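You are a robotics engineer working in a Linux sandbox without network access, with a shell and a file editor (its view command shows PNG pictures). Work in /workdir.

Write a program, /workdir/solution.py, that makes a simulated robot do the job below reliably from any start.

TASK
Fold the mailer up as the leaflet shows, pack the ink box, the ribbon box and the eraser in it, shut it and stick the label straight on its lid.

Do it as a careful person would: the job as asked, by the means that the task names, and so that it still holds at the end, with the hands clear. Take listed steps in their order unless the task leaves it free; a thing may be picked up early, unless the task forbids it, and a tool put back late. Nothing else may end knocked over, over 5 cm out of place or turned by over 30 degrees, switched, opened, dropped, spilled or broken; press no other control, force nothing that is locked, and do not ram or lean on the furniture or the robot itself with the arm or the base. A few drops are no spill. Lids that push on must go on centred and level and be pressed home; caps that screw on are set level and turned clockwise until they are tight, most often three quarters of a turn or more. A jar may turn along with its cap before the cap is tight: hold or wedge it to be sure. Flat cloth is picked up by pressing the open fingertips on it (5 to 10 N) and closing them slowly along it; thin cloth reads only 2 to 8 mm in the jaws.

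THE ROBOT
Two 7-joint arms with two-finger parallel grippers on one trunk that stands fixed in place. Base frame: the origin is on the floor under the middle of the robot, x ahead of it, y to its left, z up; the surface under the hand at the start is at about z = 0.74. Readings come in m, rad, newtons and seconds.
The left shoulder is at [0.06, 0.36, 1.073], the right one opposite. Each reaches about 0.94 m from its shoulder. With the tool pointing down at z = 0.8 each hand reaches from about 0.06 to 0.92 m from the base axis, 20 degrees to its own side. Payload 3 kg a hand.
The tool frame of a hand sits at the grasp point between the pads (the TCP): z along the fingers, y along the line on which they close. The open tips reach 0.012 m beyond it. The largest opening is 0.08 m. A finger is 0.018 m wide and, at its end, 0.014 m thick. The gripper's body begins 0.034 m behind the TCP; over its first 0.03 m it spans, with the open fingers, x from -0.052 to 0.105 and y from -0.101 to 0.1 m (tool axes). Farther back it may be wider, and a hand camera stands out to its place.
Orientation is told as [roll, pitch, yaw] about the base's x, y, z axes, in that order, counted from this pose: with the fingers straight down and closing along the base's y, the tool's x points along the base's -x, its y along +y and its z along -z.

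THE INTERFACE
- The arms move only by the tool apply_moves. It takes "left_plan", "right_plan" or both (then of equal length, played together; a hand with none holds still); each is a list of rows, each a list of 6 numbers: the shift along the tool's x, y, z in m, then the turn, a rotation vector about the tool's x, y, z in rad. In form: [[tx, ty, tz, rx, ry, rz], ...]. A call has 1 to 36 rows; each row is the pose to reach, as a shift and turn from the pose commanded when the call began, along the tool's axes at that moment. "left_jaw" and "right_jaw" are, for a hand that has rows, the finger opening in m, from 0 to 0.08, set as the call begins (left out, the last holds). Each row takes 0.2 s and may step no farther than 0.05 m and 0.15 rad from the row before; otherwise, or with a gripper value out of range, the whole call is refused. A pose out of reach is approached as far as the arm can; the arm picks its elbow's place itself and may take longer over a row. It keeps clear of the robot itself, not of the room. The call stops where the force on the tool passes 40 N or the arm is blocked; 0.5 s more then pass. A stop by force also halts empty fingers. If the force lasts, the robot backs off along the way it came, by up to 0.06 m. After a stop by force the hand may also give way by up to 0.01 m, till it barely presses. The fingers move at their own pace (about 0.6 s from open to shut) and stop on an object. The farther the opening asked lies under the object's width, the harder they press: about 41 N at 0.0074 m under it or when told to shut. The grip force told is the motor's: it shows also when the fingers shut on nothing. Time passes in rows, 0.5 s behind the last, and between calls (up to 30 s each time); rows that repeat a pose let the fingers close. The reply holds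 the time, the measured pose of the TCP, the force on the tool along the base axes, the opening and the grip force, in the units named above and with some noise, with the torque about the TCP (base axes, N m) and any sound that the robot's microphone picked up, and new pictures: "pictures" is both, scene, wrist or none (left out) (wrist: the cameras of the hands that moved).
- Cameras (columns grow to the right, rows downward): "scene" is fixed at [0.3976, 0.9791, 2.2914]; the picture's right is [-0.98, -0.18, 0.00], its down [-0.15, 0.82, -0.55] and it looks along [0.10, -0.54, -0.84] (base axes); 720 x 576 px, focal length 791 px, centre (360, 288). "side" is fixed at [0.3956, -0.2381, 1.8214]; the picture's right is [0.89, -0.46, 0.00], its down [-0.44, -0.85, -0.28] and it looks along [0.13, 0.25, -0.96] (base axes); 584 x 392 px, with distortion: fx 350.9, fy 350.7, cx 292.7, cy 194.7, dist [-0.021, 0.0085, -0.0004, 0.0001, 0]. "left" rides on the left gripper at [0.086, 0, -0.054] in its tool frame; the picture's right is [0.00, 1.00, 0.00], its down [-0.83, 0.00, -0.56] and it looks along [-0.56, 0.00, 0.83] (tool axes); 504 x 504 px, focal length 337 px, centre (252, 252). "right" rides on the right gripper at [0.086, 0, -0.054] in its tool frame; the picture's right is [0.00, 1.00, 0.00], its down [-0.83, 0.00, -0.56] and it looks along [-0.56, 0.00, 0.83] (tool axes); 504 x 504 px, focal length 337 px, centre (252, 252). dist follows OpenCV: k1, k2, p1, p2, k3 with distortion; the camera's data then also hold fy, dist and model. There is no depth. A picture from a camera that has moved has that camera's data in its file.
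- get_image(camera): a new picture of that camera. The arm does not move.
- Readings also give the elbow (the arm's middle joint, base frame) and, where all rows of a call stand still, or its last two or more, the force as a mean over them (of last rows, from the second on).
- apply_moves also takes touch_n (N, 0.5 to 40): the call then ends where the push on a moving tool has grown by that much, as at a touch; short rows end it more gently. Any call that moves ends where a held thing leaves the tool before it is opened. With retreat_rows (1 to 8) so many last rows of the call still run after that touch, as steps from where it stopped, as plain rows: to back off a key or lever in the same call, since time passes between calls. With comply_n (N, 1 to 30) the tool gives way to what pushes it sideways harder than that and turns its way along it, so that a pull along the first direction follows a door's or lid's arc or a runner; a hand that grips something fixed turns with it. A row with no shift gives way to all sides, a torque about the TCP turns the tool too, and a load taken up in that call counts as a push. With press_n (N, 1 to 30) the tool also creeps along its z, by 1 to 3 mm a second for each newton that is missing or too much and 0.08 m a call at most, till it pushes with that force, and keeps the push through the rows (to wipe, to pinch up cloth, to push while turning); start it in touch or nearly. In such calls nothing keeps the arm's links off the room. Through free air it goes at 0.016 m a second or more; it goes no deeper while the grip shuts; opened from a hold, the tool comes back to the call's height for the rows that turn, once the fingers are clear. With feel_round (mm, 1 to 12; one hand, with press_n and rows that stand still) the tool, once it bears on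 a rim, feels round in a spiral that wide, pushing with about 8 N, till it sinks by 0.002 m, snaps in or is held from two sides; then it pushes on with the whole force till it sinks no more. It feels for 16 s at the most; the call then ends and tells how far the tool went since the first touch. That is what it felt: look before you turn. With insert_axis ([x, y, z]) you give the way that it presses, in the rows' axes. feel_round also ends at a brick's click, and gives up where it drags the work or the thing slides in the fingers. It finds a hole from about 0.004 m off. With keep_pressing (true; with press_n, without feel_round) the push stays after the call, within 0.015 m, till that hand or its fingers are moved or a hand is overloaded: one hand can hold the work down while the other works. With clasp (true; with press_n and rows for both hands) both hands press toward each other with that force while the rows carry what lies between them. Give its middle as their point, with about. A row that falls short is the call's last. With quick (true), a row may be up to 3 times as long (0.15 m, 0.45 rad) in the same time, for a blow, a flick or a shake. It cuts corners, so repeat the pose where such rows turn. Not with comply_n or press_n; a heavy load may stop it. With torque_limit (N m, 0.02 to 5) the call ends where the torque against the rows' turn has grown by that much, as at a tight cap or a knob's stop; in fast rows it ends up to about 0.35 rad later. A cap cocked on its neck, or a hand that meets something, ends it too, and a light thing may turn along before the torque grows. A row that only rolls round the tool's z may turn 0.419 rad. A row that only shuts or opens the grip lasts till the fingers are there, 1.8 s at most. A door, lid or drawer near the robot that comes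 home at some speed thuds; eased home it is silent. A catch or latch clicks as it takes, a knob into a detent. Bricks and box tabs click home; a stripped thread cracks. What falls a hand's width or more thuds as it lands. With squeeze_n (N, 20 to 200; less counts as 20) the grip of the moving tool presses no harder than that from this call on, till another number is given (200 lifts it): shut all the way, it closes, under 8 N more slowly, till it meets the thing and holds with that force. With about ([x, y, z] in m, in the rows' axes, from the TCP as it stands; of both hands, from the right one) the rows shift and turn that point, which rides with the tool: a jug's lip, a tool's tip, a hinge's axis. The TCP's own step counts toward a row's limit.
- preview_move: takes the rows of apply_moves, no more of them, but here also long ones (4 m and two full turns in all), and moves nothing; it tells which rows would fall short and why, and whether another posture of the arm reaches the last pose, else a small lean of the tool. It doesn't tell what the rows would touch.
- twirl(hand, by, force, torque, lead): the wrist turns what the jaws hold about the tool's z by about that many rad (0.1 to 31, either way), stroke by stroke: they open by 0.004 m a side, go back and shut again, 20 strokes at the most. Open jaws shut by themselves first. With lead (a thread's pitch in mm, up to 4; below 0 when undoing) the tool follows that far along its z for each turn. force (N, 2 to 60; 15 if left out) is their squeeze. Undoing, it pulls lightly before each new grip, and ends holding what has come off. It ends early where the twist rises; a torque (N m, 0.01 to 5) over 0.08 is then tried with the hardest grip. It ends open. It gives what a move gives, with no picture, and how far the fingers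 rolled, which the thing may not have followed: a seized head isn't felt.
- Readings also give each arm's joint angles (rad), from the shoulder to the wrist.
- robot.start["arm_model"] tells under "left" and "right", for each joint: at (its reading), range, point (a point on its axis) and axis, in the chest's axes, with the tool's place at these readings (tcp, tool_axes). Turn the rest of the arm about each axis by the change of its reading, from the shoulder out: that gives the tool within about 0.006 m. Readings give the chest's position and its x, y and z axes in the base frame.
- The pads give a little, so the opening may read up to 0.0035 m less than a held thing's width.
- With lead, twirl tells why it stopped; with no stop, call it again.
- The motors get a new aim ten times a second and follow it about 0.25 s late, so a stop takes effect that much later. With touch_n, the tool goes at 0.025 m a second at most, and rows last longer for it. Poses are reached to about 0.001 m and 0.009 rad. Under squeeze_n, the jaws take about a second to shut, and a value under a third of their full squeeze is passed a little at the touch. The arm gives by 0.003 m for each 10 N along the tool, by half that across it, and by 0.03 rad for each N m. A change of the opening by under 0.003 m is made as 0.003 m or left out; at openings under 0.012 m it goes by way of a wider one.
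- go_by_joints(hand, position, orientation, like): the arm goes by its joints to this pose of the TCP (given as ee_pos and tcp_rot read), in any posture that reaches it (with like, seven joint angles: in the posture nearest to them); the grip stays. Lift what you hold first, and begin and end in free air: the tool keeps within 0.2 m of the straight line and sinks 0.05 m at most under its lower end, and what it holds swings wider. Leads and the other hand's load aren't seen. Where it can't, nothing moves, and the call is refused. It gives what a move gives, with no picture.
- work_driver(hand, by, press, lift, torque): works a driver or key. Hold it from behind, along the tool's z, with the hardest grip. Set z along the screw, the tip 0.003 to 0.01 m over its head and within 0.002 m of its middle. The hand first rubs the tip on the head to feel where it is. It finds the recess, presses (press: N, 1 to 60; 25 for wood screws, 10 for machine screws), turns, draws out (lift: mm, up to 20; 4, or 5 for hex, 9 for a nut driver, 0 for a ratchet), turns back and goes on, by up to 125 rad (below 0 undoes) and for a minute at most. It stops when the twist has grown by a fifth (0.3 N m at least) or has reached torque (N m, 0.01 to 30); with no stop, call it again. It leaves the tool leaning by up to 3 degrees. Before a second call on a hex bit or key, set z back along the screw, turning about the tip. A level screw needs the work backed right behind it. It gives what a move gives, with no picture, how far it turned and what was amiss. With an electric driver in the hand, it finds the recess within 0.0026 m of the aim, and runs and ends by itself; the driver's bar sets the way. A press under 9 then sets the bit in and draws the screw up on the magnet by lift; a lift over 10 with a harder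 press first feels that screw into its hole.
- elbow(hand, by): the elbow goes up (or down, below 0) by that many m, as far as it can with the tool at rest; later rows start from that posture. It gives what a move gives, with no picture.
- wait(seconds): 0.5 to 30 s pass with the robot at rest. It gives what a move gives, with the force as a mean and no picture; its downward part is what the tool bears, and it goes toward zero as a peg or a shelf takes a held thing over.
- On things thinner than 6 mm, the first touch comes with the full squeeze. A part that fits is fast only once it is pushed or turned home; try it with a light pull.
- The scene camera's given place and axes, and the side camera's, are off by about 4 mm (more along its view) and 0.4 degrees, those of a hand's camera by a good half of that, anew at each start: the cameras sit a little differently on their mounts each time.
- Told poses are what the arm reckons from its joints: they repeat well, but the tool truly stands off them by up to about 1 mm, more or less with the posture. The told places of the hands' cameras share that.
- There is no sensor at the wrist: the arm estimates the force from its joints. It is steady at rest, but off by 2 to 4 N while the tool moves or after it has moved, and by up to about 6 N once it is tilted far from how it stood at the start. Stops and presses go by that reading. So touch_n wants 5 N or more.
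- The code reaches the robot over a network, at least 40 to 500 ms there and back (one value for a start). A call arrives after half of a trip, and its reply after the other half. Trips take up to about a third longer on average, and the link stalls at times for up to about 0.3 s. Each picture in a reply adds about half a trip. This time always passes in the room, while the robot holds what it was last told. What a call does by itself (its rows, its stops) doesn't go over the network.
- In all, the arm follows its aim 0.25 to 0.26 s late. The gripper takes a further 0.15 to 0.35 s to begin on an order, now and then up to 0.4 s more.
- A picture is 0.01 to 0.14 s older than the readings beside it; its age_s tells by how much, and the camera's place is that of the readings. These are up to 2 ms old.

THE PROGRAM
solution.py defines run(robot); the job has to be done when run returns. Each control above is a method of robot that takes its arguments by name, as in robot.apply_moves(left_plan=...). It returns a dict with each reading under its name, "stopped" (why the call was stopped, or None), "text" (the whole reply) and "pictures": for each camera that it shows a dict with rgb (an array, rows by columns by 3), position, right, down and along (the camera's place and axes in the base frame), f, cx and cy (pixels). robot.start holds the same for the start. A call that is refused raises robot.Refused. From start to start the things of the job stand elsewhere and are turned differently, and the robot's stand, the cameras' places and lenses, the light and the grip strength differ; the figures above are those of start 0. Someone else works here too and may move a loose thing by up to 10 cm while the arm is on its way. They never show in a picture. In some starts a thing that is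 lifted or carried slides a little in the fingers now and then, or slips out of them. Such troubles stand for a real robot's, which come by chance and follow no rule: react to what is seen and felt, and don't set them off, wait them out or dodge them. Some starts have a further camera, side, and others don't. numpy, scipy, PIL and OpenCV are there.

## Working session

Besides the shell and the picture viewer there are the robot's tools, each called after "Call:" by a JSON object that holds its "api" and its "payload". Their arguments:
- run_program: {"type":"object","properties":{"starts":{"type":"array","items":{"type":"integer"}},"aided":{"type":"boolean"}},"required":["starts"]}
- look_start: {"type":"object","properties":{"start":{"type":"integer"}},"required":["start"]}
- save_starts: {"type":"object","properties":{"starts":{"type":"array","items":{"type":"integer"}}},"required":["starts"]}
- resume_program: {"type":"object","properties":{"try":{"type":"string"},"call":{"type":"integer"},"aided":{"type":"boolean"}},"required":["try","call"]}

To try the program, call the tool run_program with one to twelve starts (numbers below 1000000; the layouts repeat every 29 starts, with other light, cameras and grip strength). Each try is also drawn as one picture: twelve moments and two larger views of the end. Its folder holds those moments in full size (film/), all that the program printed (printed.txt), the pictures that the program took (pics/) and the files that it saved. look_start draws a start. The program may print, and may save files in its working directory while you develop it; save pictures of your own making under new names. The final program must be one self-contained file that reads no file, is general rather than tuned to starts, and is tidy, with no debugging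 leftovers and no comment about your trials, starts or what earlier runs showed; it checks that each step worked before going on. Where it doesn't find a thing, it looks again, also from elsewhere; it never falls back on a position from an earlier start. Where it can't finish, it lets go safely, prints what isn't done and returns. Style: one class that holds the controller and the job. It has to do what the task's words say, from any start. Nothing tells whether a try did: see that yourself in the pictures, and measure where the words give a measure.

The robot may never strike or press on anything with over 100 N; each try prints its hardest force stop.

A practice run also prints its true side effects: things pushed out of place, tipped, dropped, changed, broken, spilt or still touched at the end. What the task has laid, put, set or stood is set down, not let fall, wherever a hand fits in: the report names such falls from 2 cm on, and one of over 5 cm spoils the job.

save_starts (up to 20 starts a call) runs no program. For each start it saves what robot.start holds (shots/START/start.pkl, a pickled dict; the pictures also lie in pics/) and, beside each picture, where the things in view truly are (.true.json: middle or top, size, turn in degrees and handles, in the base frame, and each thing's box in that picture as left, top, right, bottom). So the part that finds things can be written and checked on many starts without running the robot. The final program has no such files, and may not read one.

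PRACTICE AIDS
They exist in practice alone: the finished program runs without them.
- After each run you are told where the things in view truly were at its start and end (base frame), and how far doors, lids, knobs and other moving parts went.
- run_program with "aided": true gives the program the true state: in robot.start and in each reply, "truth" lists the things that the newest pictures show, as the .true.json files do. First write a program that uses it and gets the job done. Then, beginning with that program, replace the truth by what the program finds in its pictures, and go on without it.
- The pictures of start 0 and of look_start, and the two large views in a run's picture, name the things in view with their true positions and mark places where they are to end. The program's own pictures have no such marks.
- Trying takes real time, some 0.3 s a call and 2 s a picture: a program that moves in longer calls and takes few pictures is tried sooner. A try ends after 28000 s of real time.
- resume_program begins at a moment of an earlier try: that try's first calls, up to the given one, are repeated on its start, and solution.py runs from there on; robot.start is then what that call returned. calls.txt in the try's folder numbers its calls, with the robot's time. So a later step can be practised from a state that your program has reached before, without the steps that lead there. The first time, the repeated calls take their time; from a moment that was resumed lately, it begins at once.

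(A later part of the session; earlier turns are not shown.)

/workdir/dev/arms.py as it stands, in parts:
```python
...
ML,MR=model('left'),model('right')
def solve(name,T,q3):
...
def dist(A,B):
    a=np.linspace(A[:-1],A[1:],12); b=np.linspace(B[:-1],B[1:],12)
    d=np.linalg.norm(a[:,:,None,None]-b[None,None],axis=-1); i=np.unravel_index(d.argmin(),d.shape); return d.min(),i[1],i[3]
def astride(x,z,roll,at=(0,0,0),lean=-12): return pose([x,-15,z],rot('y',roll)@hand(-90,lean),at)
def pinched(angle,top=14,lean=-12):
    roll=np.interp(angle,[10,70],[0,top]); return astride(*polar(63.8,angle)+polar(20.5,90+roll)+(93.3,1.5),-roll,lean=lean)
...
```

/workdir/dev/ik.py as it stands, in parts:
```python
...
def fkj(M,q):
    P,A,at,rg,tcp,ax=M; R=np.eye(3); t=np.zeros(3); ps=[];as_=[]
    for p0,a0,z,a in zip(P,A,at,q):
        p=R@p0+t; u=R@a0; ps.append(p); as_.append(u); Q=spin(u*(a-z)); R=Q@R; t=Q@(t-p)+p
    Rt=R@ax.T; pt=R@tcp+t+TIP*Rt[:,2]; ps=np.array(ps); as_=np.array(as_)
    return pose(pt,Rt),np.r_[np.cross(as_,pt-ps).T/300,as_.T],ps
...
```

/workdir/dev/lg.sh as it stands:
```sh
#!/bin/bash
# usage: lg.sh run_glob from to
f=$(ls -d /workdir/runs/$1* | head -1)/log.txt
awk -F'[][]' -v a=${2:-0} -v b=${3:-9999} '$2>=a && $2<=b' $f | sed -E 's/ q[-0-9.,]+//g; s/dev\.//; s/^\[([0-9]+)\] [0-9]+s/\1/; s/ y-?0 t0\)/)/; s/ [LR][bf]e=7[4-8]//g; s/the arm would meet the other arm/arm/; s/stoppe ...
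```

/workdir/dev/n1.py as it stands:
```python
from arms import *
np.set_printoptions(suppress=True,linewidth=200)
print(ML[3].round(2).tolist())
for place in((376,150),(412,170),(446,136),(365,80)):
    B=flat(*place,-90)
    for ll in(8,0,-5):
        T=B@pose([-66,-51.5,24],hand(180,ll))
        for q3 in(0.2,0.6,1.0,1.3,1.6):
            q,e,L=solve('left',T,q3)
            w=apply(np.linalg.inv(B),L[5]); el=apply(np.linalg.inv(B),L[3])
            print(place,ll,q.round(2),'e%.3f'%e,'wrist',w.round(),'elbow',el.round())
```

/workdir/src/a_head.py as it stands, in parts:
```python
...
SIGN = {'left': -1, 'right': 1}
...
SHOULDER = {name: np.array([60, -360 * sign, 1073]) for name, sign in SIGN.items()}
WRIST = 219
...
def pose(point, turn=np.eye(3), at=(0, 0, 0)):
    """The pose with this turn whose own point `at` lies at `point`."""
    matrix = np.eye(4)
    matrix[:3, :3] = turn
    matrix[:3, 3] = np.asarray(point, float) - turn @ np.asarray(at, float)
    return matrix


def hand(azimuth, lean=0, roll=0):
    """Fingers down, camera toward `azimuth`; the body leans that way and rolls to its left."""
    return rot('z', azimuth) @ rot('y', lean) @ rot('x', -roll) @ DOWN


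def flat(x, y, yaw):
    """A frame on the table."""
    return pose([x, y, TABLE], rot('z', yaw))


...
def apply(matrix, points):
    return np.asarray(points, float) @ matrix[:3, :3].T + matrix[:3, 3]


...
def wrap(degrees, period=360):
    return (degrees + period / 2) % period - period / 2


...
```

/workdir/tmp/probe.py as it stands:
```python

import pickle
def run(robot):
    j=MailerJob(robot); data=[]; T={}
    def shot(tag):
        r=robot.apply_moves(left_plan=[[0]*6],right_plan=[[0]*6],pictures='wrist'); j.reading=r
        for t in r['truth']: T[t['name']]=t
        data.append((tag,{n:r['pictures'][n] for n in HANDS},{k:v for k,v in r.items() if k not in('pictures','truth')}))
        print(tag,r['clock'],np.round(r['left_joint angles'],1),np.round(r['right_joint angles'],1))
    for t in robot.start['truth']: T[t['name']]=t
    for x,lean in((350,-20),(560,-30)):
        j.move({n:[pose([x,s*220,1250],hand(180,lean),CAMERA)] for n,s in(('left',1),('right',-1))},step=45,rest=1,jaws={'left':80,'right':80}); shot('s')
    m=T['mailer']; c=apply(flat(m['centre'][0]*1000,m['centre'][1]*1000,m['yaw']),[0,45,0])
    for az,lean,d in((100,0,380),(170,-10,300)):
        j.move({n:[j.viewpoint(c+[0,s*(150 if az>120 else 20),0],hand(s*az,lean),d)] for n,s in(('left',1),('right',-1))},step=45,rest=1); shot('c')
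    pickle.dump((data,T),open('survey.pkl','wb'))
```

```bash
cd /workdir/dev; python3 n1.py; python3 arms.py; cat t2.py; cat pl.py
```

```text
[[-2.86, 2.86], [-1.73, 1.73], [-2.86, 2.86], [0.1, 3.04], [-2.86, 2.86], [-0.58, 3.12], [-3.65, 2.08]]
(376, 150) 8 [ 0.5   0.22  0.2   2.83  1.48  0.06 -2.35] e0.000 wrist [ -35. -114.  249.] elbow [-124. -194.  624.]
(376, 150) 8 [ 0.08  0.26  0.6   2.85  1.36 -0.03 -2.27] e0.000 wrist [ -40. -119.  249.] elbow [-152. -174.  621.]
(376, 150) 8 [-0.36  0.5   1.    2.71  1.78 -0.3  -2.81] e0.000 wrist [-14. -80. 252.] elbow [-212. -114.  590.]
(376, 150) 8 [-0.72  0.2   1.3   3.01  0.68 -0.07 -1.68] e0.133 wrist [-103. -145.  266.] elbow [-214. -201.  639.]
(376, 150) 8 [-1.    0.15  1.6   3.02  0.64 -0.01 -1.62] e0.176 wrist [-102. -142.  277.] elbow [-213. -221.  646.]
(376, 150) 0 [ 0.05  0.22  0.2   2.9  -0.97  0.05 -0.36] e0.000 wrist [-148.  -83.  243.] elbow [-187. -170.  624.]
(376, 150) 0 [-0.41  0.28  0.6   2.85 -1.25  0.17 -0.16] e0.000 wrist [-153.  -65.  243.] elbow [-229. -157.  617.]
(376, 150) 0 [-0.87  0.47  1.    2.83 -1.46  0.4  -0.05] e0.000 wrist [-154.  -56.  243.] elbow [-307. -145.  594.]
(376, 150) 0 [-0.91 -0.02  1.3   3.04 -0.25  0.05 -0.93] e0.153 wrist [-148. -115.  277.] elbow [-190. -235.  649.]
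(376, 150) 0 [-1.1   0.02  1.6   3.04 -0.04  0.02 -1.04] e0.162 wrist [ -96. -146.  276.] elbow [-166. -246.  649.]
(376, 150) -5 [ 0.12  0.2   0.2   2.88 -0.93  0.15 -0.33] e0.000 wrist [-130.  -80.  249.] elbow [-177. -178.  627.]
(376, 150) -5 [-0.33  0.25  0.6   2.85 -1.15  0.25 -0.18] e0.000 wrist [-133.  -67.  250.] elbow [-213. -164.  622.]
(376, 150) -5 [-0.79  0.43  1.    2.82 -1.37  0.45 -0.05] e0.000 wrist [-134.  -56.  250.] elbow [-282. -146.  602.]
(376, 150) -5 [-1.32  1.41  1.3   2.82 -1.8   1.41 -0.05] e0.039 wrist [-134.  -51.  256.] elbow [-460. -144.  454.]
(376, 150) -5 [-1.07 -0.09  1.6   3.04 -0.06  0.07 -0.98] e0.145 wrist [-125. -127.  276.] elbow [-156. -250.  648.]
(412, 170) 8 [ 0.36  0.23  0.2   2.81  1.2   0.08 -2.22] e0.000 wrist [ -44. -121.  248.] elbow [-122. -215.  622.]
(412, 170) 8 [-0.24  0.26  0.6   2.93  0.31 -0.05 -1.54] e0.000 wrist [ -99. -139.  240.] elbow [-180. -197.  621.]
(412, 170) 8 [-0.45  0.3   1.    2.93  0.94 -0.08 -1.99] e0.154 wrist [ -73. -168.  249.] elbow [-197. -198.  621.]
(412, 170) 8 [-0.87  0.17  1.3   3.02  0.51 -0.   -1.66] e0.138 wrist [-112. -166.  267.] elbow [-207. -243.  640.]
(412, 170) 8 [-1.12  0.12  1.6   3.02  0.6   0.04 -1.69] e0.161 wrist [-104. -166.  277.] elbow [-201. -259.  646.]
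(412, 170) 0 [ 0.    0.23  0.2   2.86 -0.73  0.07 -0.64] e0.000 wrist [-136. -104.  243.] elbow [-173. -201.  622.]
(412, 170) 0 [-0.48  0.31  0.6   2.8  -1.13  0.19 -0.35] e0.000 wrist [-149.  -82.  243.] elbow [-223. -188.  614.]
(412, 170) 0 [-0.95  0.52  1.    2.77 -1.41  0.44 -0.19] e0.000 wrist [-152.  -68.  243.] elbow [-308. -182.  585.]
(412, 170) 0 [-1.5   1.64  1.3   2.78 -1.87  1.54 -0.24] e0.056 wrist [-153.  -66.  252.] elbow [-487. -226.  384.]
(412, 170) 0 [-1.2   0.03  1.6   3.04 -0.01  0.03 -1.16] e0.168 wrist [ -91. -171.  276.] elbow [-154. -278.  649.]
(412, 170) -5 [ 0.04  0.22  0.2   2.83 -0.85  0.17 -0.49] e0.000 wrist [-124.  -93.  249.] elbow [-168. -204.  623.]
(412, 170) -5 [-0.41  0.29  0.6   2.79 -1.1   0.28 -0.31] e0.000 wrist [-130.  -79.  249.] elbow [-209. -192.  617.]
(412, 170) -5 [-0.87  0.48  1.    2.76 -1.35  0.5  -0.17] e0.000 wrist [-133.  -67.  250.] elbow [-286. -180.  593.]
(412, 170) -5 [-1.34  1.34  1.3   2.75 -1.75  1.35 -0.15] e0.014 wrist [-133.  -67.  252.] elbow [-488. -219.  323.]
(412, 170) -5 [-1.17 -0.1   1.6   3.04 -0.06  0.08 -1.09] e0.165 wrist [-126. -154.  277.] elbow [-142. -280.  648.]
(446, 136) 8 [ 0.34  0.28  0.2   2.74  0.86  0.09 -1.9 ] e0.000 wrist [ -69. -135.  245.] elbow [-153. -237.  615.]
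(446, 136) 8 [-0.46  0.4   0.6   2.73 -0.93  0.1  -0.55] e0.000 wrist [-171.  -97.  230.] elbow [-264. -199.  598.]
(446, 136) 8 [-0.95  0.69  1.    2.66 -1.41  0.43 -0.24] e0.000 wrist [-181.  -73.  229.] elbow [-375. -193.  549.]
(446, 136) 8 [-1.35  1.43  1.3   2.66 -1.74  1.17 -0.21] e0.087 wrist [-178.  -72.  244.] elbow [-519. -266.  262.]
(446, 136) 8 [-1.01  0.14  1.6   2.95  0.71  0.06 -1.7 ] e0.265 wrist [-106. -194.  285.] elbow [-233. -288.  644.]
(446, 136) 0 [ 0.13  0.28  0.2   2.76 -0.46  0.12 -0.79] e0.000 wrist [-128. -114.  243.] elbow [-186. -226.  615.]
(446, 136) 0 [-0.37  0.36  0.6   2.7  -0.97  0.24 -0.42] e0.000 wrist [-146.  -87.  243.] elbow [-245. -205.  604.]
(446, 136) 0 [-0.84  0.61  1.    2.65 -1.33  0.52 -0.2 ] e0.000 wrist [-152.  -69.  243.] elbow [-338. -189.  567.]
(446, 136) 0 [-1.3   1.57  1.3   2.65 -1.81  1.45 -0.2 ] e0.000 wrist [-152.  -69.  243.] elbow [-507. -224.  310.]
(446, 136) 0 [-1.05  0.09  1.6   3.01  0.2   0.05 -1.24] e0.300 wrist [ -90. -210.  282.] elbow [-190. -309.  649.]
(446, 136) -5 [ 0.14  0.28  0.2   2.72 -0.65  0.23 -0.59] e0.000 wrist [-120. -101.  248.] elbow [-184. -226.  615.]
(446, 136) -5 [-0.32  0.35  0.6   2.68 -0.98  0.34 -0.37] e0.000 wrist [-129.  -83.  249.] elbow [-234. -208.  607.]
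(446, 136) -5 [-0.77  0.58  1.    2.63 -1.29  0.59 -0.18] e0.000 wrist [-133.  -67.  250.] elbow [-320. -187.  574.]
(446, 136) -5 [-1.16  1.32  1.3   2.62 -1.69  1.3  -0.12] e0.000 wrist [-134.  -62.  250.] elbow [-478. -189.  392.]
(446, 136) -5 [-1.1  -0.09  1.6   2.97  0.03  0.12 -1.1 ] e0.230 wrist [-135. -174.  285.] elbow [-176. -316.  648.]
(365, 80) 8 [ 0.7   0.26  0.2   2.77  1.38  0.04 -2.06] e0.000 wrist [ -56. -129.  247.] elbow [-166. -194.  618.]
(365, 80) 8 [ 0.13  0.28  0.6   2.91  0.5  -0.11 -1.36] e0.000 wrist [-115. -138.  238.] elbow [-214. -160.  618.]
(365, 80) 8 [-0.15  0.57  1.    2.63  1.77 -0.38 -2.63] e0.000 wrist [-21. -95. 252.] elbow [-243.  -89.  575.]
(365, 80) 8 [-0.49  0.19  1.3   3.01  0.65 -0.05 -1.43] e0.162 wrist [-138. -162.  266.] elbow [-257. -194.  639.]
(365, 80) 8 [-0.78  0.13  1.6   3.02  0.6  -0.   -1.36] e0.177 wrist [-137. -158.  277.] elbow [-259. -215.  646.]
(365, 80) 0 [ 0.33  0.24  0.2   2.85 -0.68  0.07 -0.37] e0.000 wrist [-148.  -84.  243.] elbow [-215. -166.  621.]
(365, 80) 0 [-0.16  0.31  0.6   2.79 -1.11  0.2  -0.06] e0.000 wrist [-154.  -57.  243.] elbow [-261. -137.  612.]
(365, 80) 0 [-0.63  0.53  1.    2.75 -1.39  0.45  0.11] e0.000 wrist [-153.  -42.  243.] elbow [-340. -104.  583.]
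(365, 80) 0 [-1.06  1.28  1.3   2.74 -1.72  1.19  0.13] e0.057 wrist [-152.  -43.  252.] elbow [-536. -103.  310.]
(365, 80) 0 [-0.88  0.03  1.6   3.04 -0.    0.04 -0.86] e0.178 wrist [-130. -163.  276.] elbow [-223. -245.  649.]
(365, 80) -5 [ 0.38  0.23  0.2   2.82 -0.67  0.19 -0.33] e0.000 wrist [-130.  -80.  249.] elbow [-209. -172.  623.]
(365, 80) -5 [-0.09  0.29  0.6   2.78 -0.98  0.29 -0.11] e0.000 wrist [-134.  -61.  250.] elbow [-248. -146.  616.]
(365, 80) -5 [-0.55  0.49  1.    2.74 -1.28  0.51  0.08] e0.000 wrist [-134.  -45.  250.] elbow [-320. -108.  590.]
(365, 80) -5 [-1.04  1.44  1.3   2.73 -1.75  1.43  0.12] e0.000 wrist [-134.  -41.  250.] elbow [-511.  -75.  353.]
(365, 80) -5 [-0.86 -0.08  1.6   3.03  0.    0.1  -0.83] e0.179 wrist [-155. -135.  278.] elbow [-217. -249.  648.]
(376, 150) lean8 q3l0.2 [ 0.5  0.2  0.2  2.8  1.5  0.1 -2.4] e0.00 | 179 L5 R7 | 163 L5 R7 | 163 L5 R7 | 174 L7 R7
(376, 150) lean8 q3l0.6 [ 0.1  0.3  0.6  2.8  1.4 -0.  -2.3] e0.00 | 183 L5 R7 | 167 L5 R7 | 167 L5 R7 | 174 L7 R7
(376, 150) lean16 q3l0.2 [ 0.4  0.2  0.2  2.8  1.7  0.2 -2.7] e0.00 | 186 L5 R7 | 169 L5 R7 | 169 L5 R7 | 181 L7 R7
(376, 150) lean16 q3l0.6 [-0.   0.3  0.6  2.8  1.7  0.1 -2.7] e0.00 | 184 L5 R7 | 167 L5 R7 | 167 L5 R7 | 181 L7 R7
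[[205.0, 315.0, 1362.0], [289.0, 199.0, 997.0], [289.0, 199.0, 997.0], [325.0, 247.0, 872.0], [324.0, 247.0, 872.0], [324.0, 230.0, 812.0]]
[[263.0, -274.0, 1314.0], [324.0, -25.0, 1017.0], [324.0, -25.0, 1017.0], [384.0, 25.0, 903.0], [384.0, 25.0, 903.0], [371.0, 60.0, 853.0]]
(412, 170) lean8 q3l0.2 [ 0.4  0.2  0.2  2.8  1.2  0.1 -2.2] e0.00 | 185 L5 R7 | 169 L5 R7 | 169 L5 R7 | 174 L7 R7
(412, 170) lean8 q3l0.6 [-0.2  0.3  0.6  2.9  0.3 -0.1 -1.5] e0.00 | 192 L7 R7 | 176 L7 R7 | 176 L7 R7 | 174 L7 R7
(412, 170) lean16 q3l0.2 [ 0.3  0.2  0.2  2.8  1.5  0.2 -2.6] e0.00 | 190 L5 R7 | 174 L5 R7 | 174 L5 R7 | 181 L7 R7
(412, 170) lean16 q3l0.6 [-0.1  0.3  0.6  2.8  1.4  0.1 -2.5] e0.00 | 192 L5 R7 | 175 L5 R7 | 175 L5 R7 | 181 L7 R7
[[214.0, 334.0, 1360.0], [311.0, 226.0, 995.0], [311.0, 226.0, 995.0], [361.0, 267.0, 872.0], [360.0, 267.0, 872.0], [360.0, 250.0, 812.0]]
[[287.0, -280.0, 1293.0], [357.0, -21.0, 1006.0], [357.0, -21.0, 1006.0], [420.0, 45.0, 903.0], [420.0, 45.0, 903.0], [407.0, 80.0, 853.0]]
(477, 175) lean8 q3l0.2 [ 0.2  0.3  0.2  2.7  0.7  0.1 -1.9] e0.00 | 192 L7 R7 | 176 L7 R7 | 176 L7 R7 | 174 L7 R7
(477, 175) lean8 q3l0.6 [-0.5  0.4  0.6  2.7 -0.7  0.1 -0.8] e0.00 | 192 L7 R7 | 176 L7 R7 | 176 L7 R7 | 174 L7 R7
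(477, 175) lean16 q3l0.2 [ 0.2  0.3  0.2  2.7  1.1  0.2 -2.3] e0.00 | 200 L5 R7 | 184 L5 R7 | 184 L5 R7 | 181 L7 R7
(477, 175) lean16 q3l0.6 [-0.3  0.3  0.6  2.7  0.8  0.1 -2.1] e0.00 | 201 L7 R7 | 187 L7 R7 | 187 L7 R7 | 181 L7 R7
[[236.0, 364.0, 1348.0], [350.0, 258.0, 987.0], [350.0, 258.0, 987.0], [426.0, 272.0, 872.0], [426.0, 272.0, 872.0], [426.0, 255.0, 812.0]]
[[320.0, -302.0, 1262.0], [423.0, -34.0, 993.0], [423.0, -34.0, 993.0], [485.0, 50.0, 903.0], [485.0, 50.0, 903.0], [472.0, 85.0, 853.0]]
(470, 40) lean8 q3l0.2 [ 0.4  0.4  0.2  2.6  0.4  0.1 -1.3] e0.00 | 192 L7 R7 | 176 L7 R7 | 176 L7 R7 | 174 L7 R7
(470, 40) lean8 q3l0.6 [-0.2  0.5  0.6  2.6 -0.8  0.2 -0.4] e0.00 | 192 L7 R7 | 176 L7 R7 | 176 L7 R7 | 174 L7 R7
(470, 40) lean16 q3l0.2 [ 0.5  0.4  0.2  2.5  1.1  0.2 -2. ] e0.00 | 201 L7 R7 | 187 L7 R7 | 187 L7 R7 | 181 L7 R7
(470, 40) lean16 q3l0.6 [-0.1  0.5  0.6  2.6 -0.  -0.  -1.1] e0.00 | 201 L7 R7 | 187 L7 R7 | 187 L7 R7 | 181 L7 R7
[[267.0, 340.0, 1325.0], [339.0, 203.0, 964.0], [339.0, 203.0, 964.0], [419.0, 137.0, 872.0], [418.0, 137.0, 872.0], [418.0, 120.0, 812.0]]
[[278.0, -348.0, 1316.0], [417.0, -137.0, 1016.0], [417.0, -137.0, 1016.0], [478.0, -85.0, 903.0], [478.0, -85.0, 903.0], [465.0, -50.0, 853.0]]
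from pl import *
import glob,re
from PIL import Image,ImageDraw
W=Image.new('RGB',(1740,1140)); k=0
for s in range(29):
    rs=[r for r in sorted(glob.glob('/workdir/runs/*_start%d'%s)) if int(r.split('/')[-1][:3]) in(99,104,108,111)]
    if not rs: print(s,'none'); continue
    r=rs[-1].split('/')[-1]
    for f in sorted(glob.glob(f'/workdir/runs/{r}/state_*.pkl'),key=lambda x:int(x.split('_')[-1][:-4])):
        j=job(r,f.split('_')[-1][:-4])
        if j.room is not None: break
    p=j.work_place()
    zone = np.array(WORK_ZONE + [(-x, y) for x, y in WORK_ZONE[::-1]]); z=np.linspace(zone, np.roll(zone, 1, 0), 12).reshape(-1, 2)
    print(s,p,'edge',j.edge,'clear',j.lookup(j.room,j.spread(z,p)).min().round())
    im=np.dstack([(j.room>0)*200,(j.footing>0)*200,200-150*j.footprint([flat(*p)])]).astype(np.uint8).copy()
    cv2.polylines(im,[j.cells(j.spread(zone,p)).astype(np.int32)],True,(255,0,0))
    i=Image.fromarray(im[::-1,::-1]); ImageDraw.Draw(i).text((3,3),str(s),fill=(255,255,0)); W.paste(i,(290*(k%6),190*(k//6))); k+=1
W.crop((0,0,1740,950)).save('/workdir/tmp/a.png')
import sys,pickle,glob,numpy as np
src=''.join(open(f).read() for f in sorted(glob.glob('/workdir/src/*.py'))); exec(src)
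def job(run,n=None):
    f=sorted(glob.glob('/workdir/runs/%s/state_%s.pkl'%(run,n or '*')),key=lambda x:int(x.split('_')[-1][:-4]))[-1]
    j=MailerJob.__new__(MailerJob); j.__dict__.update(pickle.load(open(f,'rb'))); j.mark=lambda *a:None; return j
```

```bash
cd /workdir/dev; cat > n2.py <<'E'
from arms import *
np.set_printoptions(suppress=True,linewidth=200)
def room(name,target):
    offset = apply(target, (0, 0, -WRIST)) - SHOULDER[name]
    along = offset @ target[:3, 2]
    return np.hypot(along, np.sqrt(offset @ offset - along ** 2) - 88) - 211
for place in((376,150),(412,170),(446,136),(365,80),(400,100),(420,130),(477,175),(470,40),(380,20)):
    B=flat(*place,-90)
    o=str(place)
    for ll in(8,4,0):
        T=B@pose([-66,-51.5,24],hand(180,ll))
        q,e,L=solve('left',T,0.2)
        qR,eR,R=solve('right',B@pinched(76),.5)
        qR,eR,R2=solve('right',B@astride(95,50,35,(0,-40,0)),.8)
        o+=' | lean %d room %.0f q5 %.1f e%.2f d %.0f %.0f'%(ll,room('left',T),q[4],e,dist(L,R)[0],dist(L,R2)[0])
    print(o)
E
python3 n2.py; ./lg.sh 116_start34 252 330 170 | tail -60
```

```text
(376, 150) | lean 8 room 11 q5 1.5 e0.00 d 163 174 | lean 4 room 15 q5 1.2 e0.00 d 166 169 | lean 0 room 20 q5 -1.0 e0.00 d 162 163
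(412, 170) | lean 8 room 35 q5 1.2 e0.00 d 169 174 | lean 4 room 38 q5 0.8 e0.00 d 169 169 | lean 0 room 43 q5 -0.7 e0.00 d 162 163
(446, 136) | lean 8 room 76 q5 0.9 e0.00 d 176 174 | lean 4 room 80 q5 0.2 e0.00 d 169 169 | lean 0 room 85 q5 -0.5 e0.00 d 162 163
(365, 80) | lean 8 room 35 q5 1.4 e0.00 d 174 174 | lean 4 room 41 q5 0.8 e0.00 d 169 169 | lean 0 room 49 q5 -0.7 e0.00 d 162 163
(400, 100) | lean 8 room 52 q5 1.2 e0.00 d 175 174 | lean 4 room 57 q5 0.5 e0.00 d 169 169 | lean 0 room 64 q5 -0.6 e0.00 d 162 163
(420, 130) | lean 8 room 55 q5 1.1 e0.00 d 175 174 | lean 4 room 60 q5 0.4 e0.00 d 169 169 | lean 0 room 65 q5 -0.6 e0.00 d 162 163
(477, 175) | lean 8 room 92 q5 0.7 e0.00 d 176 174 | lean 4 room 95 q5 0.1 e0.00 d 169 169 | lean 0 room 99 q5 -0.4 e0.00 d 162 163
(470, 40) | lean 8 room 138 q5 0.4 e0.00 d 176 174 | lean 4 room 144 q5 -0.1 e0.00 d 169 169 | lean 0 room 152 q5 -0.3 e0.00 d 162 163
(380, 20) | lean 8 room 82 q5 0.9 e0.00 d 176 174 | lean 4 room 89 q5 -0.1 e0.00 d 169 169 | lean 0 room 98 q5 -0.4 e0.00 d 162 163
271 fold_side.fold_inner R(121.4,0.1,15.1) F(-0,0,2) o3.7 M(-2,1,2 y1 t0) front=90 Rfe=80 Ri=154 Rr=14
272 fold_side.fold_inner R(182.4,0.2,80.3) F(-1,1,0) o4.1 M(-2,1,2) front=90 Ri=81 Ro=1 Rr=1
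273 fold_side.lift_outer R(160.1,-15.3,22.3) F(-3,1,-1) o40.0 M(-1,-0,2) front=90 Ri=81 Ro=1 Rr=1
274 fold_side.lift_outer R(156.2,-14.5,22.0) F(-5,2,-1) o2.6 M(-1,-0,2) front=90 Ri=86 Ro=1 Rr=2
275 fold_side.lift_outer R(120.9,-15.8,76.3) F(-1,0,-3) o2.6 M(-0,1,3 y-0 t1) front=91 Lo=1 Rfe=87 Ri=43 Ro=59 | right hand out of reach, approached as far as the arm can
276 recover.let_go L(-67.3,-50.7,23.2) F(0,-1,-0) o22.6 M(-18,-0,12 y-0 t4) front=87 Lo=2 Rfe=79 Ri=64 Ro=33 MOVED mailer [-1. 18.  9.] 0 | the left forearm leant on some
277 let_go.glide L(-67.3,-50.6,23.2) F(0,-1,0) o22.6 M(-19,-0,12 y-0 t5) front=87 Lo=2 Rfe=79 Ri=64 Ro=33 | left hand out of reach, approached as far as the arm can: row 
278 recover.let_go R(120.9,-14.8,76.7) F(-2,0,-1) o22.6 M(-20,1,1) front=87 Ri=64 Ro=27 | the left forearm leant on something, up to 6 N
279 let_go.glide R(120.2,-15.0,115.7) F(-4,1,-0) o22.6 M(-20,1,1) front=87 Ri=64 Ro=27 STOP row 4 (left hand): the arm was blocked (arm near the other arm); the commanded
280 let_go.glide R(121.1,-14.4,129.7) F(-3,1,0) o22.6 M(-20,1,1) back=61 front=87 Lr=1 Ri=64 | right hand out of reach, approached as far as the arm can: row 2 (row 2: ar
281 travel.glide L(-159.3,39.8,246.1) F(1,-2,-0) o79.9 M(-20,1,1) front=87 lid=14 Ri=64 Ro=27 tuck=1
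282 travel.glide L(-144.3,40.0,246.2) F(0,-1,1) o79.9 M(-20,1,1) front=87 lid=14 Ri=64 Ro=27 tuck=1
283 travel.glide R(145.3,39.7,246.6) F(-0,-1,-1) o79.5 M(-20,1,1) lid=14 Ri=64 tuck=1
284 travel.straighten R(144.7,40.1,246.7) F(1,0,-1) o79.5 M(-20,1,1) lid=14 Ri=64 tuck=1
285 travel.glide R(144.5,39.9,245.9) F(0,-0,-1) o79.5 M(-20,1,1) lid=14 Ri=64 tuck=1
286 watch.look L(-144.3,39.9,246.2) F(2,-1,-0) o79.9 R(144.5,39.9,245.9) F(0,-0,-1) o79.5 M(-20,1,1) lid=14 Ri=64 tuck=1
287 side_latched.look L(-124.5,39.6,246.2) F(2,-1,-0) o79.9 R(164.2,37.1,245.9) F(0,0,-1) o79.5 M(-1,-1,1 y-1 t0) lid=14 Ri=64 tuck=1
288 travel.glide R(214.9,-22.2,189.8) F(-1,1,-1) o3.3 M(-1,-0,1 y-1 t0) lid=14 Ri=64 Ro=27 tuck=1
289 travel.glide R(214.9,-22.5,110.1) F(-2,1,-1) o3.3 M(-1,-0,1 y-1 t0) lid=14 Ri=64 Ro=27 tuck=1
290 travel.glide L(-65.7,-35.4,190.2) F(-1,-2,0) o69.9 M(-1,-0,1 y-1 t0) lid=14 Ri=64 Ro=27 tuck=1
291 travel.glide L(-65.0,-25.7,109.8) F(-0,-0,1) o69.9 M(-1,-0,1 y-1 t0) back=61 front=87 lid=14 Ri=64 Ro=27
292 hold_front.pinch_front L(-66.1,-51.2,62.9) F(1,-1,1) o69.9 M(-1,-0,1 y-1 t0) back=61 front=87 Lr=1 Ri=64 Ro=27
293 hold_front.pinch_front L(-66.2,-51.5,24.5) F(1,-1,1) o69.9 M(-1,-0,1 y-1 t0) back=61 front=87 Lr=1 Ri=64 Ro=27
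294 hold_front.pinch_front L(-66.2,-51.4,24.8) F(1,0,2) o2.6 M(-1,1,2 y-1 t0) back=61 front=90 Lr=1 Ri=64 Ro=20
295 pinch_front.nudge L(-66.2,-51.3,24.3) F(0,-3,26) o2.6 M(-1,1,2) back=61 front=90 Lr=1 Ri=64 Ro=18
296 fold_side.push_outer R(119.6,-14.7,46.2) F(2,0,0) o79.9 M(-1,1,2 y-1 t0) front=90 Lr=1 Ri=122 Ro=13 Rr=4
297 fold_side.push_outer R(69.3,-11.9,85.8) F(15,-0,31) o79.5 M(-6,1,1 y1 t0) front=90 Lr=1 Rbe=134 Rfe=170 Ri=120 Ro=66 Rr=4
298 fold_side.push_outer R(73.1,-11.9,83.5) F(15,-3,34) o69.6 M(-6,2,1 y1 t0) front=90 Lr=1 Rbe=132 Rfe=170 Ri=114 Ro=66 Rr=8
299 fold_side.push_outer R(77.5,-9.4,84.8) F(3,3,6) o62.5 M(-8,3,1 y1 t0) front=90 Lr=1 Rbe=79 Rfe=101 Ri=99 Ro=63 Rr=3 STOP row 3 (right hand):  at 41 N (the readings ar
300 fold_side.push_outer L(-70.6,-51.3,23.9) F(-18,-0,24) o2.6 M(-7,3,1 y1 t0) front=90 Lr=1 Rfe=95 Ri=99 Ro=65 Rr=3
301 fold_side.push_outer R(75.5,-8.2,85.2) F(6,-1,9) o62.5 M(-9,3,2 y2 t0) front=90 Lr=1 Rfe=95 Ri=102 Ro=62 Rr=5 STOP row 13 (right hand):  at 45 N (the readings are fro
302 recover.let_go L(-72.8,-51.6,24.1) F(0,-1,0) o22.6 M(-28,4,1) front=87 Rfe=95 Ri=94 Ro=37 Rr=2 MOVED mailer [ 1. 19. -1.] -2
303 let_go.glide L(-71.0,-23.3,93.5) F(0,-1,-0) o22.6 M(-33,12,1 y-4 t0) back=58 front=87 Rfe=95 Ri=89 Ro=34 Rr=2
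304 recover.let_go R(72.4,-9.6,82.9) F(-1,1,-1) o79.5 M(-33,12,1 y-4 t0) back=58 front=87 Rfe=95 Ri=82 Ro=33 Rr=2
305 let_go.glide R(73.7,-9.6,152.6) F(-3,1,-2) o79.5 M(-33,12,1 y-4 t0) back=58 front=87 lid=14 Rfe=95 Ri=82 Rr=2
306 travel.glide L(-202.8,41.4,244.6) F(1,-2,-1) o79.9 M(-33,12,1 y-4 t0) front=87 lid=14 Rfe=95 Ri=82 Ro=33 Rr=2 tuck=1
307 travel.straighten L(-204.0,41.2,246.6) F(-0,-1,-1) o79.9 M(-33,12,1 y-4 t0) front=87 lid=14 Rfe=95 Ri=82 Ro=33 Rr=2 tuck=1
308 travel.glide L(-144.8,39.5,245.8) F(-0,-1,0) o79.9 M(-33,12,1 y-4 t0) front=87 lid=14 Rfe=95 Ri=82 Ro=33 Rr=2 tuck=1
309 travel.glide R(144.1,40.0,242.2) F(-2,1,-1) o79.5 M(-33,12,1 y-4 t0) lid=14 Ri=82 Ro=33 Rr=2 tuck=1
310 travel.straighten R(144.5,39.6,246.0) F(-1,1,-1) o79.5 M(-33,12,1 y-4 t0) lid=14 Ri=82 Ro=33 Rr=2 tuck=1
311 travel.glide R(144.4,40.3,246.6) F(-2,-0,-0) o79.5 M(-33,12,1 y-4 t0) lid=14 Ri=82 Ro=33 Rr=2 tuck=1
312 watch.look L(-144.0,39.5,245.8) F(1,-0,1) o79.9 R(144.4,40.3,246.5) F(-2,-1,-0) o79.5 M(-33,12,1 y-4 t0) lid=14 Ri=82 Ro=33 Rr=2 tuck=1
313 side_latched.look L(-113.7,19.6,245.8) F(1,-0,1) o79.9 R(174.1,39.2,246.5) F(-2,-1,-0) o79.5 M(-1,-1,1) lid=14 Ri=82 Ro=33 Rr=2 tuck=1
314 travel.glide R(214.8,-21.5,189.4) F(-1,1,1) o3.3 M(-1,-0,1) lid=14 Rfe=95 Ri=82 Ro=33 Rr=2 tuck=1
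315 travel.straighten R(215.1,-21.4,190.0) F(-2,-1,-1) o3.3 M(-1,-0,1) lid=14 Rfe=95 Ri=82 Ro=33 Rr=2 tuck=1
316 travel.glide R(214.4,-22.9,109.9) F(-2,0,-2) o3.3 M(-1,-0,1) lid=14 Rfe=95 Ri=82 Ro=33 Rr=2 tuck=1
317 travel.glide L(-66.5,-46.1,189.6) F(-1,-1,1) o69.9 M(-1,-0,1) front=87 Rfe=95 Ri=82 Ro=33 Rr=2 tuck=1
318 travel.glide L(-67.4,-33.3,110.0) F(0,-1,0) o69.9 M(-1,-0,1) front=87 Lr=1 lid=14 Ri=82 Ro=33 Rr=2
319 hold_front.pinch_front L(-65.8,-52.2,62.6) F(-1,-0,1) o69.9 M(-1,-0,1) back=58 front=87 Lr=1 Ri=82 Ro=33 Rr=2
320 hold_front.pinch_front L(-65.2,-52.3,23.4) F(0,-2,1) o69.9 M(-1,-0,1) back=58 front=87 Lr=1 Ri=82 Ro=33 Rr=2
321 hold_front.pinch_front L(-65.6,-51.2,24.4) F(1,-1,1) o2.6 M(-2,0,2) back=58 front=90 Lr=1 Ri=82 Ro=33 Rr=2
322 pinch_front.nudge L(-65.6,-51.3,24.3) F(2,-2,25) o2.6 M(-2,0,2) back=58 front=90 Lr=1 Ri=82 Ro=33 Rr=2
323 fold_side.push_outer R(117.9,-15.1,46.0) F(-2,2,-3) o79.5 M(-2,0,2) front=90 Lr=1 Rfe=95 Ri=82 Ro=33 Rr=2
324 fold_side.push_outer R(68.4,-14.7,73.3) F(0,4,-4) o79.9 M(-2,0,2) front=90 Lr=1 Rbe=85 Rfe=95 Ri=82 Ro=82 Rr=2 | right hand out of reach, approached as far as the arm
325 recover.let_go L(-66.0,-51.5,24.2) F(2,-2,1) o22.6 M(-34,3,7 y-2 t5) front=88 Rfe=95 Ri=82 Ro=48 Rr=2 MOVED mailer [ 4. 32.  5.] -2
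326 let_go.glide L(-66.7,-33.2,87.6) F(1,-1,1) o22.6 M(-36,3,7 y-2 t7) back=58 front=87 Rfe=95 Ri=82 Ro=47 Rr=2
327 recover.let_go R(67.6,-14.9,73.3) F(-2,3,-4) o79.5 M(-36,3,8 y-2 t7) back=58 front=87 Rfe=95 Ri=82 Ro=47 Rr=2
328 let_go.glide R(68.2,-15.1,143.0) F(-2,2,-2) o79.5 M(-42,-3,25 y-5 t28) back=58 front=86 Rfe=95 Ri=82 Ro=41 Rr=2 MOVED mailer [-5.  6. 17.] -3
329 travel.glide R(208.8,44.5,246.2) F(-1,1,-2) o79.5 M(-42,-3,26 y-5 t29) back=58 front=84 Rfe=95 Ri=81 Ro=40
330 travel.straighten R(209.7,43.7,246.2) F(-2,-1,-1) o79.5 M(-42,-3,27 y-5 t30) back=58 front=83 Rfe=95 Ri=81 Ro=40
```

```bash
cd /workdir/dev; cat probe.py; cat > n3.py <<'E'
from arms import *
import arms
np.set_printoptions(suppress=True,linewidth=200)
def solve2(name,T,q3,q5):
    M=ML if name=='left' else MR; sign=SIGN[name]
    x,y=(apply(T,(0,0,-WRIST))-SHOULDER[name])[:2]; b=sign*np.arctan2(y,x)
    side=np.cross(T[:3,1],[0,0,-1]); tw=wrap(-sign*np.degrees(np.arctan2(side[1],side[0]))-125)+125
    q=np.array([b-q3+0.3*q5,0.3,q3,2.7,q5,0.3,np.radians(tw-180)+b-q5*0.7])
    for k in range(4):
        rg=M[3].copy(); rg[2]=q3-1e-3,q3+1e-3
        for i in range(60):
            F,J,ps=fkj(M,q); e=np.r_[(T-F)[:3,3]/300,Rotation.from_matrix(T[:3,:3]@F[:3,:3].T).as_rotvec()]
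            J=J.copy(); J[:,2]=0; d=J.T@np.linalg.solve(J@J.T+1e-4*np.eye(6),e); q=np.clip(q+d*min(1,.1/abs(d).max()),rg[:,0],rg[:,1])
    return q,np.linalg.norm(e),np.r_[ps,[apply(T,(0,0,-112))],[apply(T,(0,0,-50))]]
for place in((376,150),(412,170)):
    B=flat(*place,-90)
    for z in (110,24):
      for ll in(8,4):
        T=B@pose([-66,-51.5,z],hand(180,ll))
        for q3 in(0.2,0.6,0.9):
            q,e,L=solve2('left',T,q3,-1.4)
            w=apply(np.linalg.inv(B),L[5]); el=apply(np.linalg.inv(B),L[3])
            print(place,z,ll,q.round(2),'e%.3f'%e,'wrist',w.round(),'elbow',el.round())
E
python3 n3.py
```

```text
ALL=['prepare()','raise_walls()','turn_ears_in()','roll_sides()','pack_items()','shut_lid()','stick_label()']
def dropper(j):
    where={'ink box':-58,'ribbon box':48,'eraser':38}; c=j.carry; done=set(); pk=j.pack; cur=[None]
    def pack(i): cur[0]=i; pk(i)
    def carry(name,way):
        i=cur[0]
        if i in done: return c(name,way)
        done.add(i); p=way[2].copy(); p[0,3]=where[i]; c(name,[*way[:2],p]); j.go(name,p,jaw=ITEMS[i][1]+8,rest=4); j.go(name,p,jaw=0,rest=4); j.go(name,*way[2:])
    j.pack=pack; j.carry=carry
def crease(j): j.ensure(j.crease_front, lambda: j.inspect({'front': 86}, ['back','lid','tuck','left front ear','right front ear']) < 7)

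def reachtest(j):
    j.withdraw('left'); j.withdraw('right')
    for (x,y) in ((239,-312),(230,-360),(220,-420)):
      b=np.degrees(np.arctan2(y+360,x-60)); o=''
      for lean in (25,30,35):
        for az in (0,-45,-90,-135,180,135):
            turn=rot('z',b)@rot('y',lean)@hand(az); top=pose([x-11*cos(b),y-11*sin(b),TABLE+21],turn); w=np.array([cos(b),sin(b),0])
            tw=(j.twist('right',j.aim['right'])+j.twist('right',top))/2
            path=[pose([480,-380,1000],hand(-tw)),pose(150*w+(0,0,150))@top,pose(40*w+(0,0,40))@top,top,pose(100*w)@top]
            t=j.robot.preview_move(right_plan=j.rows('right',path))['text']; m=re.search(r'row \d+: [^;]*',t)
            print(x,y,lean,az,'tw%.0f'%j.twist('right',top),m.group(0)[:90] if 'short by' in t else 'ok')
    for (x,y) in ((239,-312),(230,-360)):
        for az in (71,161,251):
            top=pose([x,y,TABLE+6],hand(az)); path=[pose([450,0,950],hand(az)),raised(top,85),top]
            t=j.robot.preview_move(left_plan=j.rows('left',path))['text']; m=re.search(r'row \d+: [^;]*',t)
            print('left',x,y,az,m.group(0)[:90] if 'short by' in t else 'ok')
(376, 150) 110 8 [ 0.37 -0.26  0.2   3.04  0.57  0.32 -1.54] e0.027 wrist [ -97. -136.  329.] elbow [-196. -325.  659.]
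(376, 150) 110 8 [ 0.04 -0.29  0.6   3.02  0.81  0.38 -1.7 ] e0.000 wrist [ -85. -139.  328.] elbow [-164. -341.  655.]
(376, 150) 110 8 [-0.22 -0.35  0.9   3.    0.98  0.46 -1.82] e0.000 wrist [ -75. -137.  330.] elbow [-134. -360.  648.]
(376, 150) 110 4 [ 0.36 -0.26  0.2   3.04  0.35  0.33 -1.35] e0.021 wrist [ -99. -135.  329.] elbow [-196. -324.  659.]
(376, 150) 110 4 [ 0.04 -0.29  0.6   3.02  0.62  0.38 -1.53] e0.000 wrist [ -85. -139.  328.] elbow [-164. -342.  655.]
(376, 150) 110 4 [-0.21 -0.35  0.9   3.    0.83  0.45 -1.67] e0.000 wrist [ -73. -139.  329.] elbow [-135. -360.  648.]
(376, 150) 24 8 [-0.08  0.28  0.2   2.9  -1.12 -0.09 -0.34] e0.000 wrist [-179.  -81.  229.] elbow [-207. -151.  615.]
(376, 150) 24 8 [-0.55  0.36  0.6   2.83 -1.48  0.06 -0.07] e0.000 wrist [-183.  -58.  229.] elbow [-262. -142.  604.]
(376, 150) 24 8 [-0.9   0.5   0.9   2.82 -1.58  0.25 -0.05] e0.000 wrist [-184.  -56.  229.] elbow [-324. -142.  585.]
(376, 150) 24 4 [-0.01  0.24  0.2   2.9  -1.01 -0.02 -0.38] e0.000 wrist [-163.  -84.  237.] elbow [-196. -162.  620.]
(376, 150) 24 4 [-0.48  0.32  0.6   2.85 -1.36  0.11 -0.12] e0.000 wrist [-168.  -62.  236.] elbow [-245. -149.  612.]
(376, 150) 24 4 [-0.83  0.45  0.9   2.83 -1.5   0.28 -0.05] e0.000 wrist [-169.  -56.  236.] elbow [-300. -144.  596.]
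(412, 170) 110 8 [ 0.24 -0.19  0.2   2.97  0.52  0.34 -1.62] e0.000 wrist [ -92. -139.  327.] elbow [-169. -336.  659.]
(412, 170) 110 8 [-0.12 -0.21  0.6   2.95  0.7   0.38 -1.75] e0.000 wrist [ -81. -138.  329.] elbow [-144. -346.  656.]
(412, 170) 110 8 [-0.38 -0.26  0.9   2.93  0.85  0.44 -1.85] e0.000 wrist [ -72. -136.  330.] elbow [-118. -357.  652.]
(412, 170) 110 4 [ 0.23 -0.19  0.2   2.97  0.31  0.34 -1.43] e0.000 wrist [ -93. -139.  328.] elbow [-169. -336.  659.]
(412, 170) 110 4 [-0.11 -0.21  0.6   2.96  0.52  0.37 -1.58] e0.000 wrist [ -81. -139.  328.] elbow [-144. -347.  656.]
(412, 170) 110 4 [-0.37 -0.26  0.9   2.94  0.69  0.42 -1.7 ] e0.000 wrist [ -70. -139.  329.] elbow [-118. -358.  652.]
(412, 170) 24 8 [-0.14  0.3   0.2   2.87 -0.95 -0.08 -0.57] e0.035 wrist [-168. -113.  226.] elbow [-195. -182.  612.]
(412, 170) 24 8 [-0.6   0.36  0.6   2.81 -1.18  0.07 -0.42] e0.000 wrist [-176.  -87.  230.] elbow [-251. -180.  604.]
(412, 170) 24 8 [-0.96  0.53  0.9   2.78 -1.44  0.27 -0.26] e0.000 wrist [-181.  -74.  229.] elbow [-318. -182.  581.]
(412, 170) 24 4 [ 0.01  0.24  0.2   2.91 -0.49 -0.03 -0.87] e0.013 wrist [-142. -117.  236.] elbow [-175. -196.  619.]
(412, 170) 24 4 [-0.54  0.33  0.6   2.81 -1.16  0.13 -0.38] e0.000 wrist [-163.  -84.  237.] elbow [-236. -184.  609.]
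(412, 170) 24 4 [-0.89  0.48  0.9   2.78 -1.39  0.3  -0.24] e0.000 wrist [-167.  -72.  236.] elbow [-298. -182.  590.]
```

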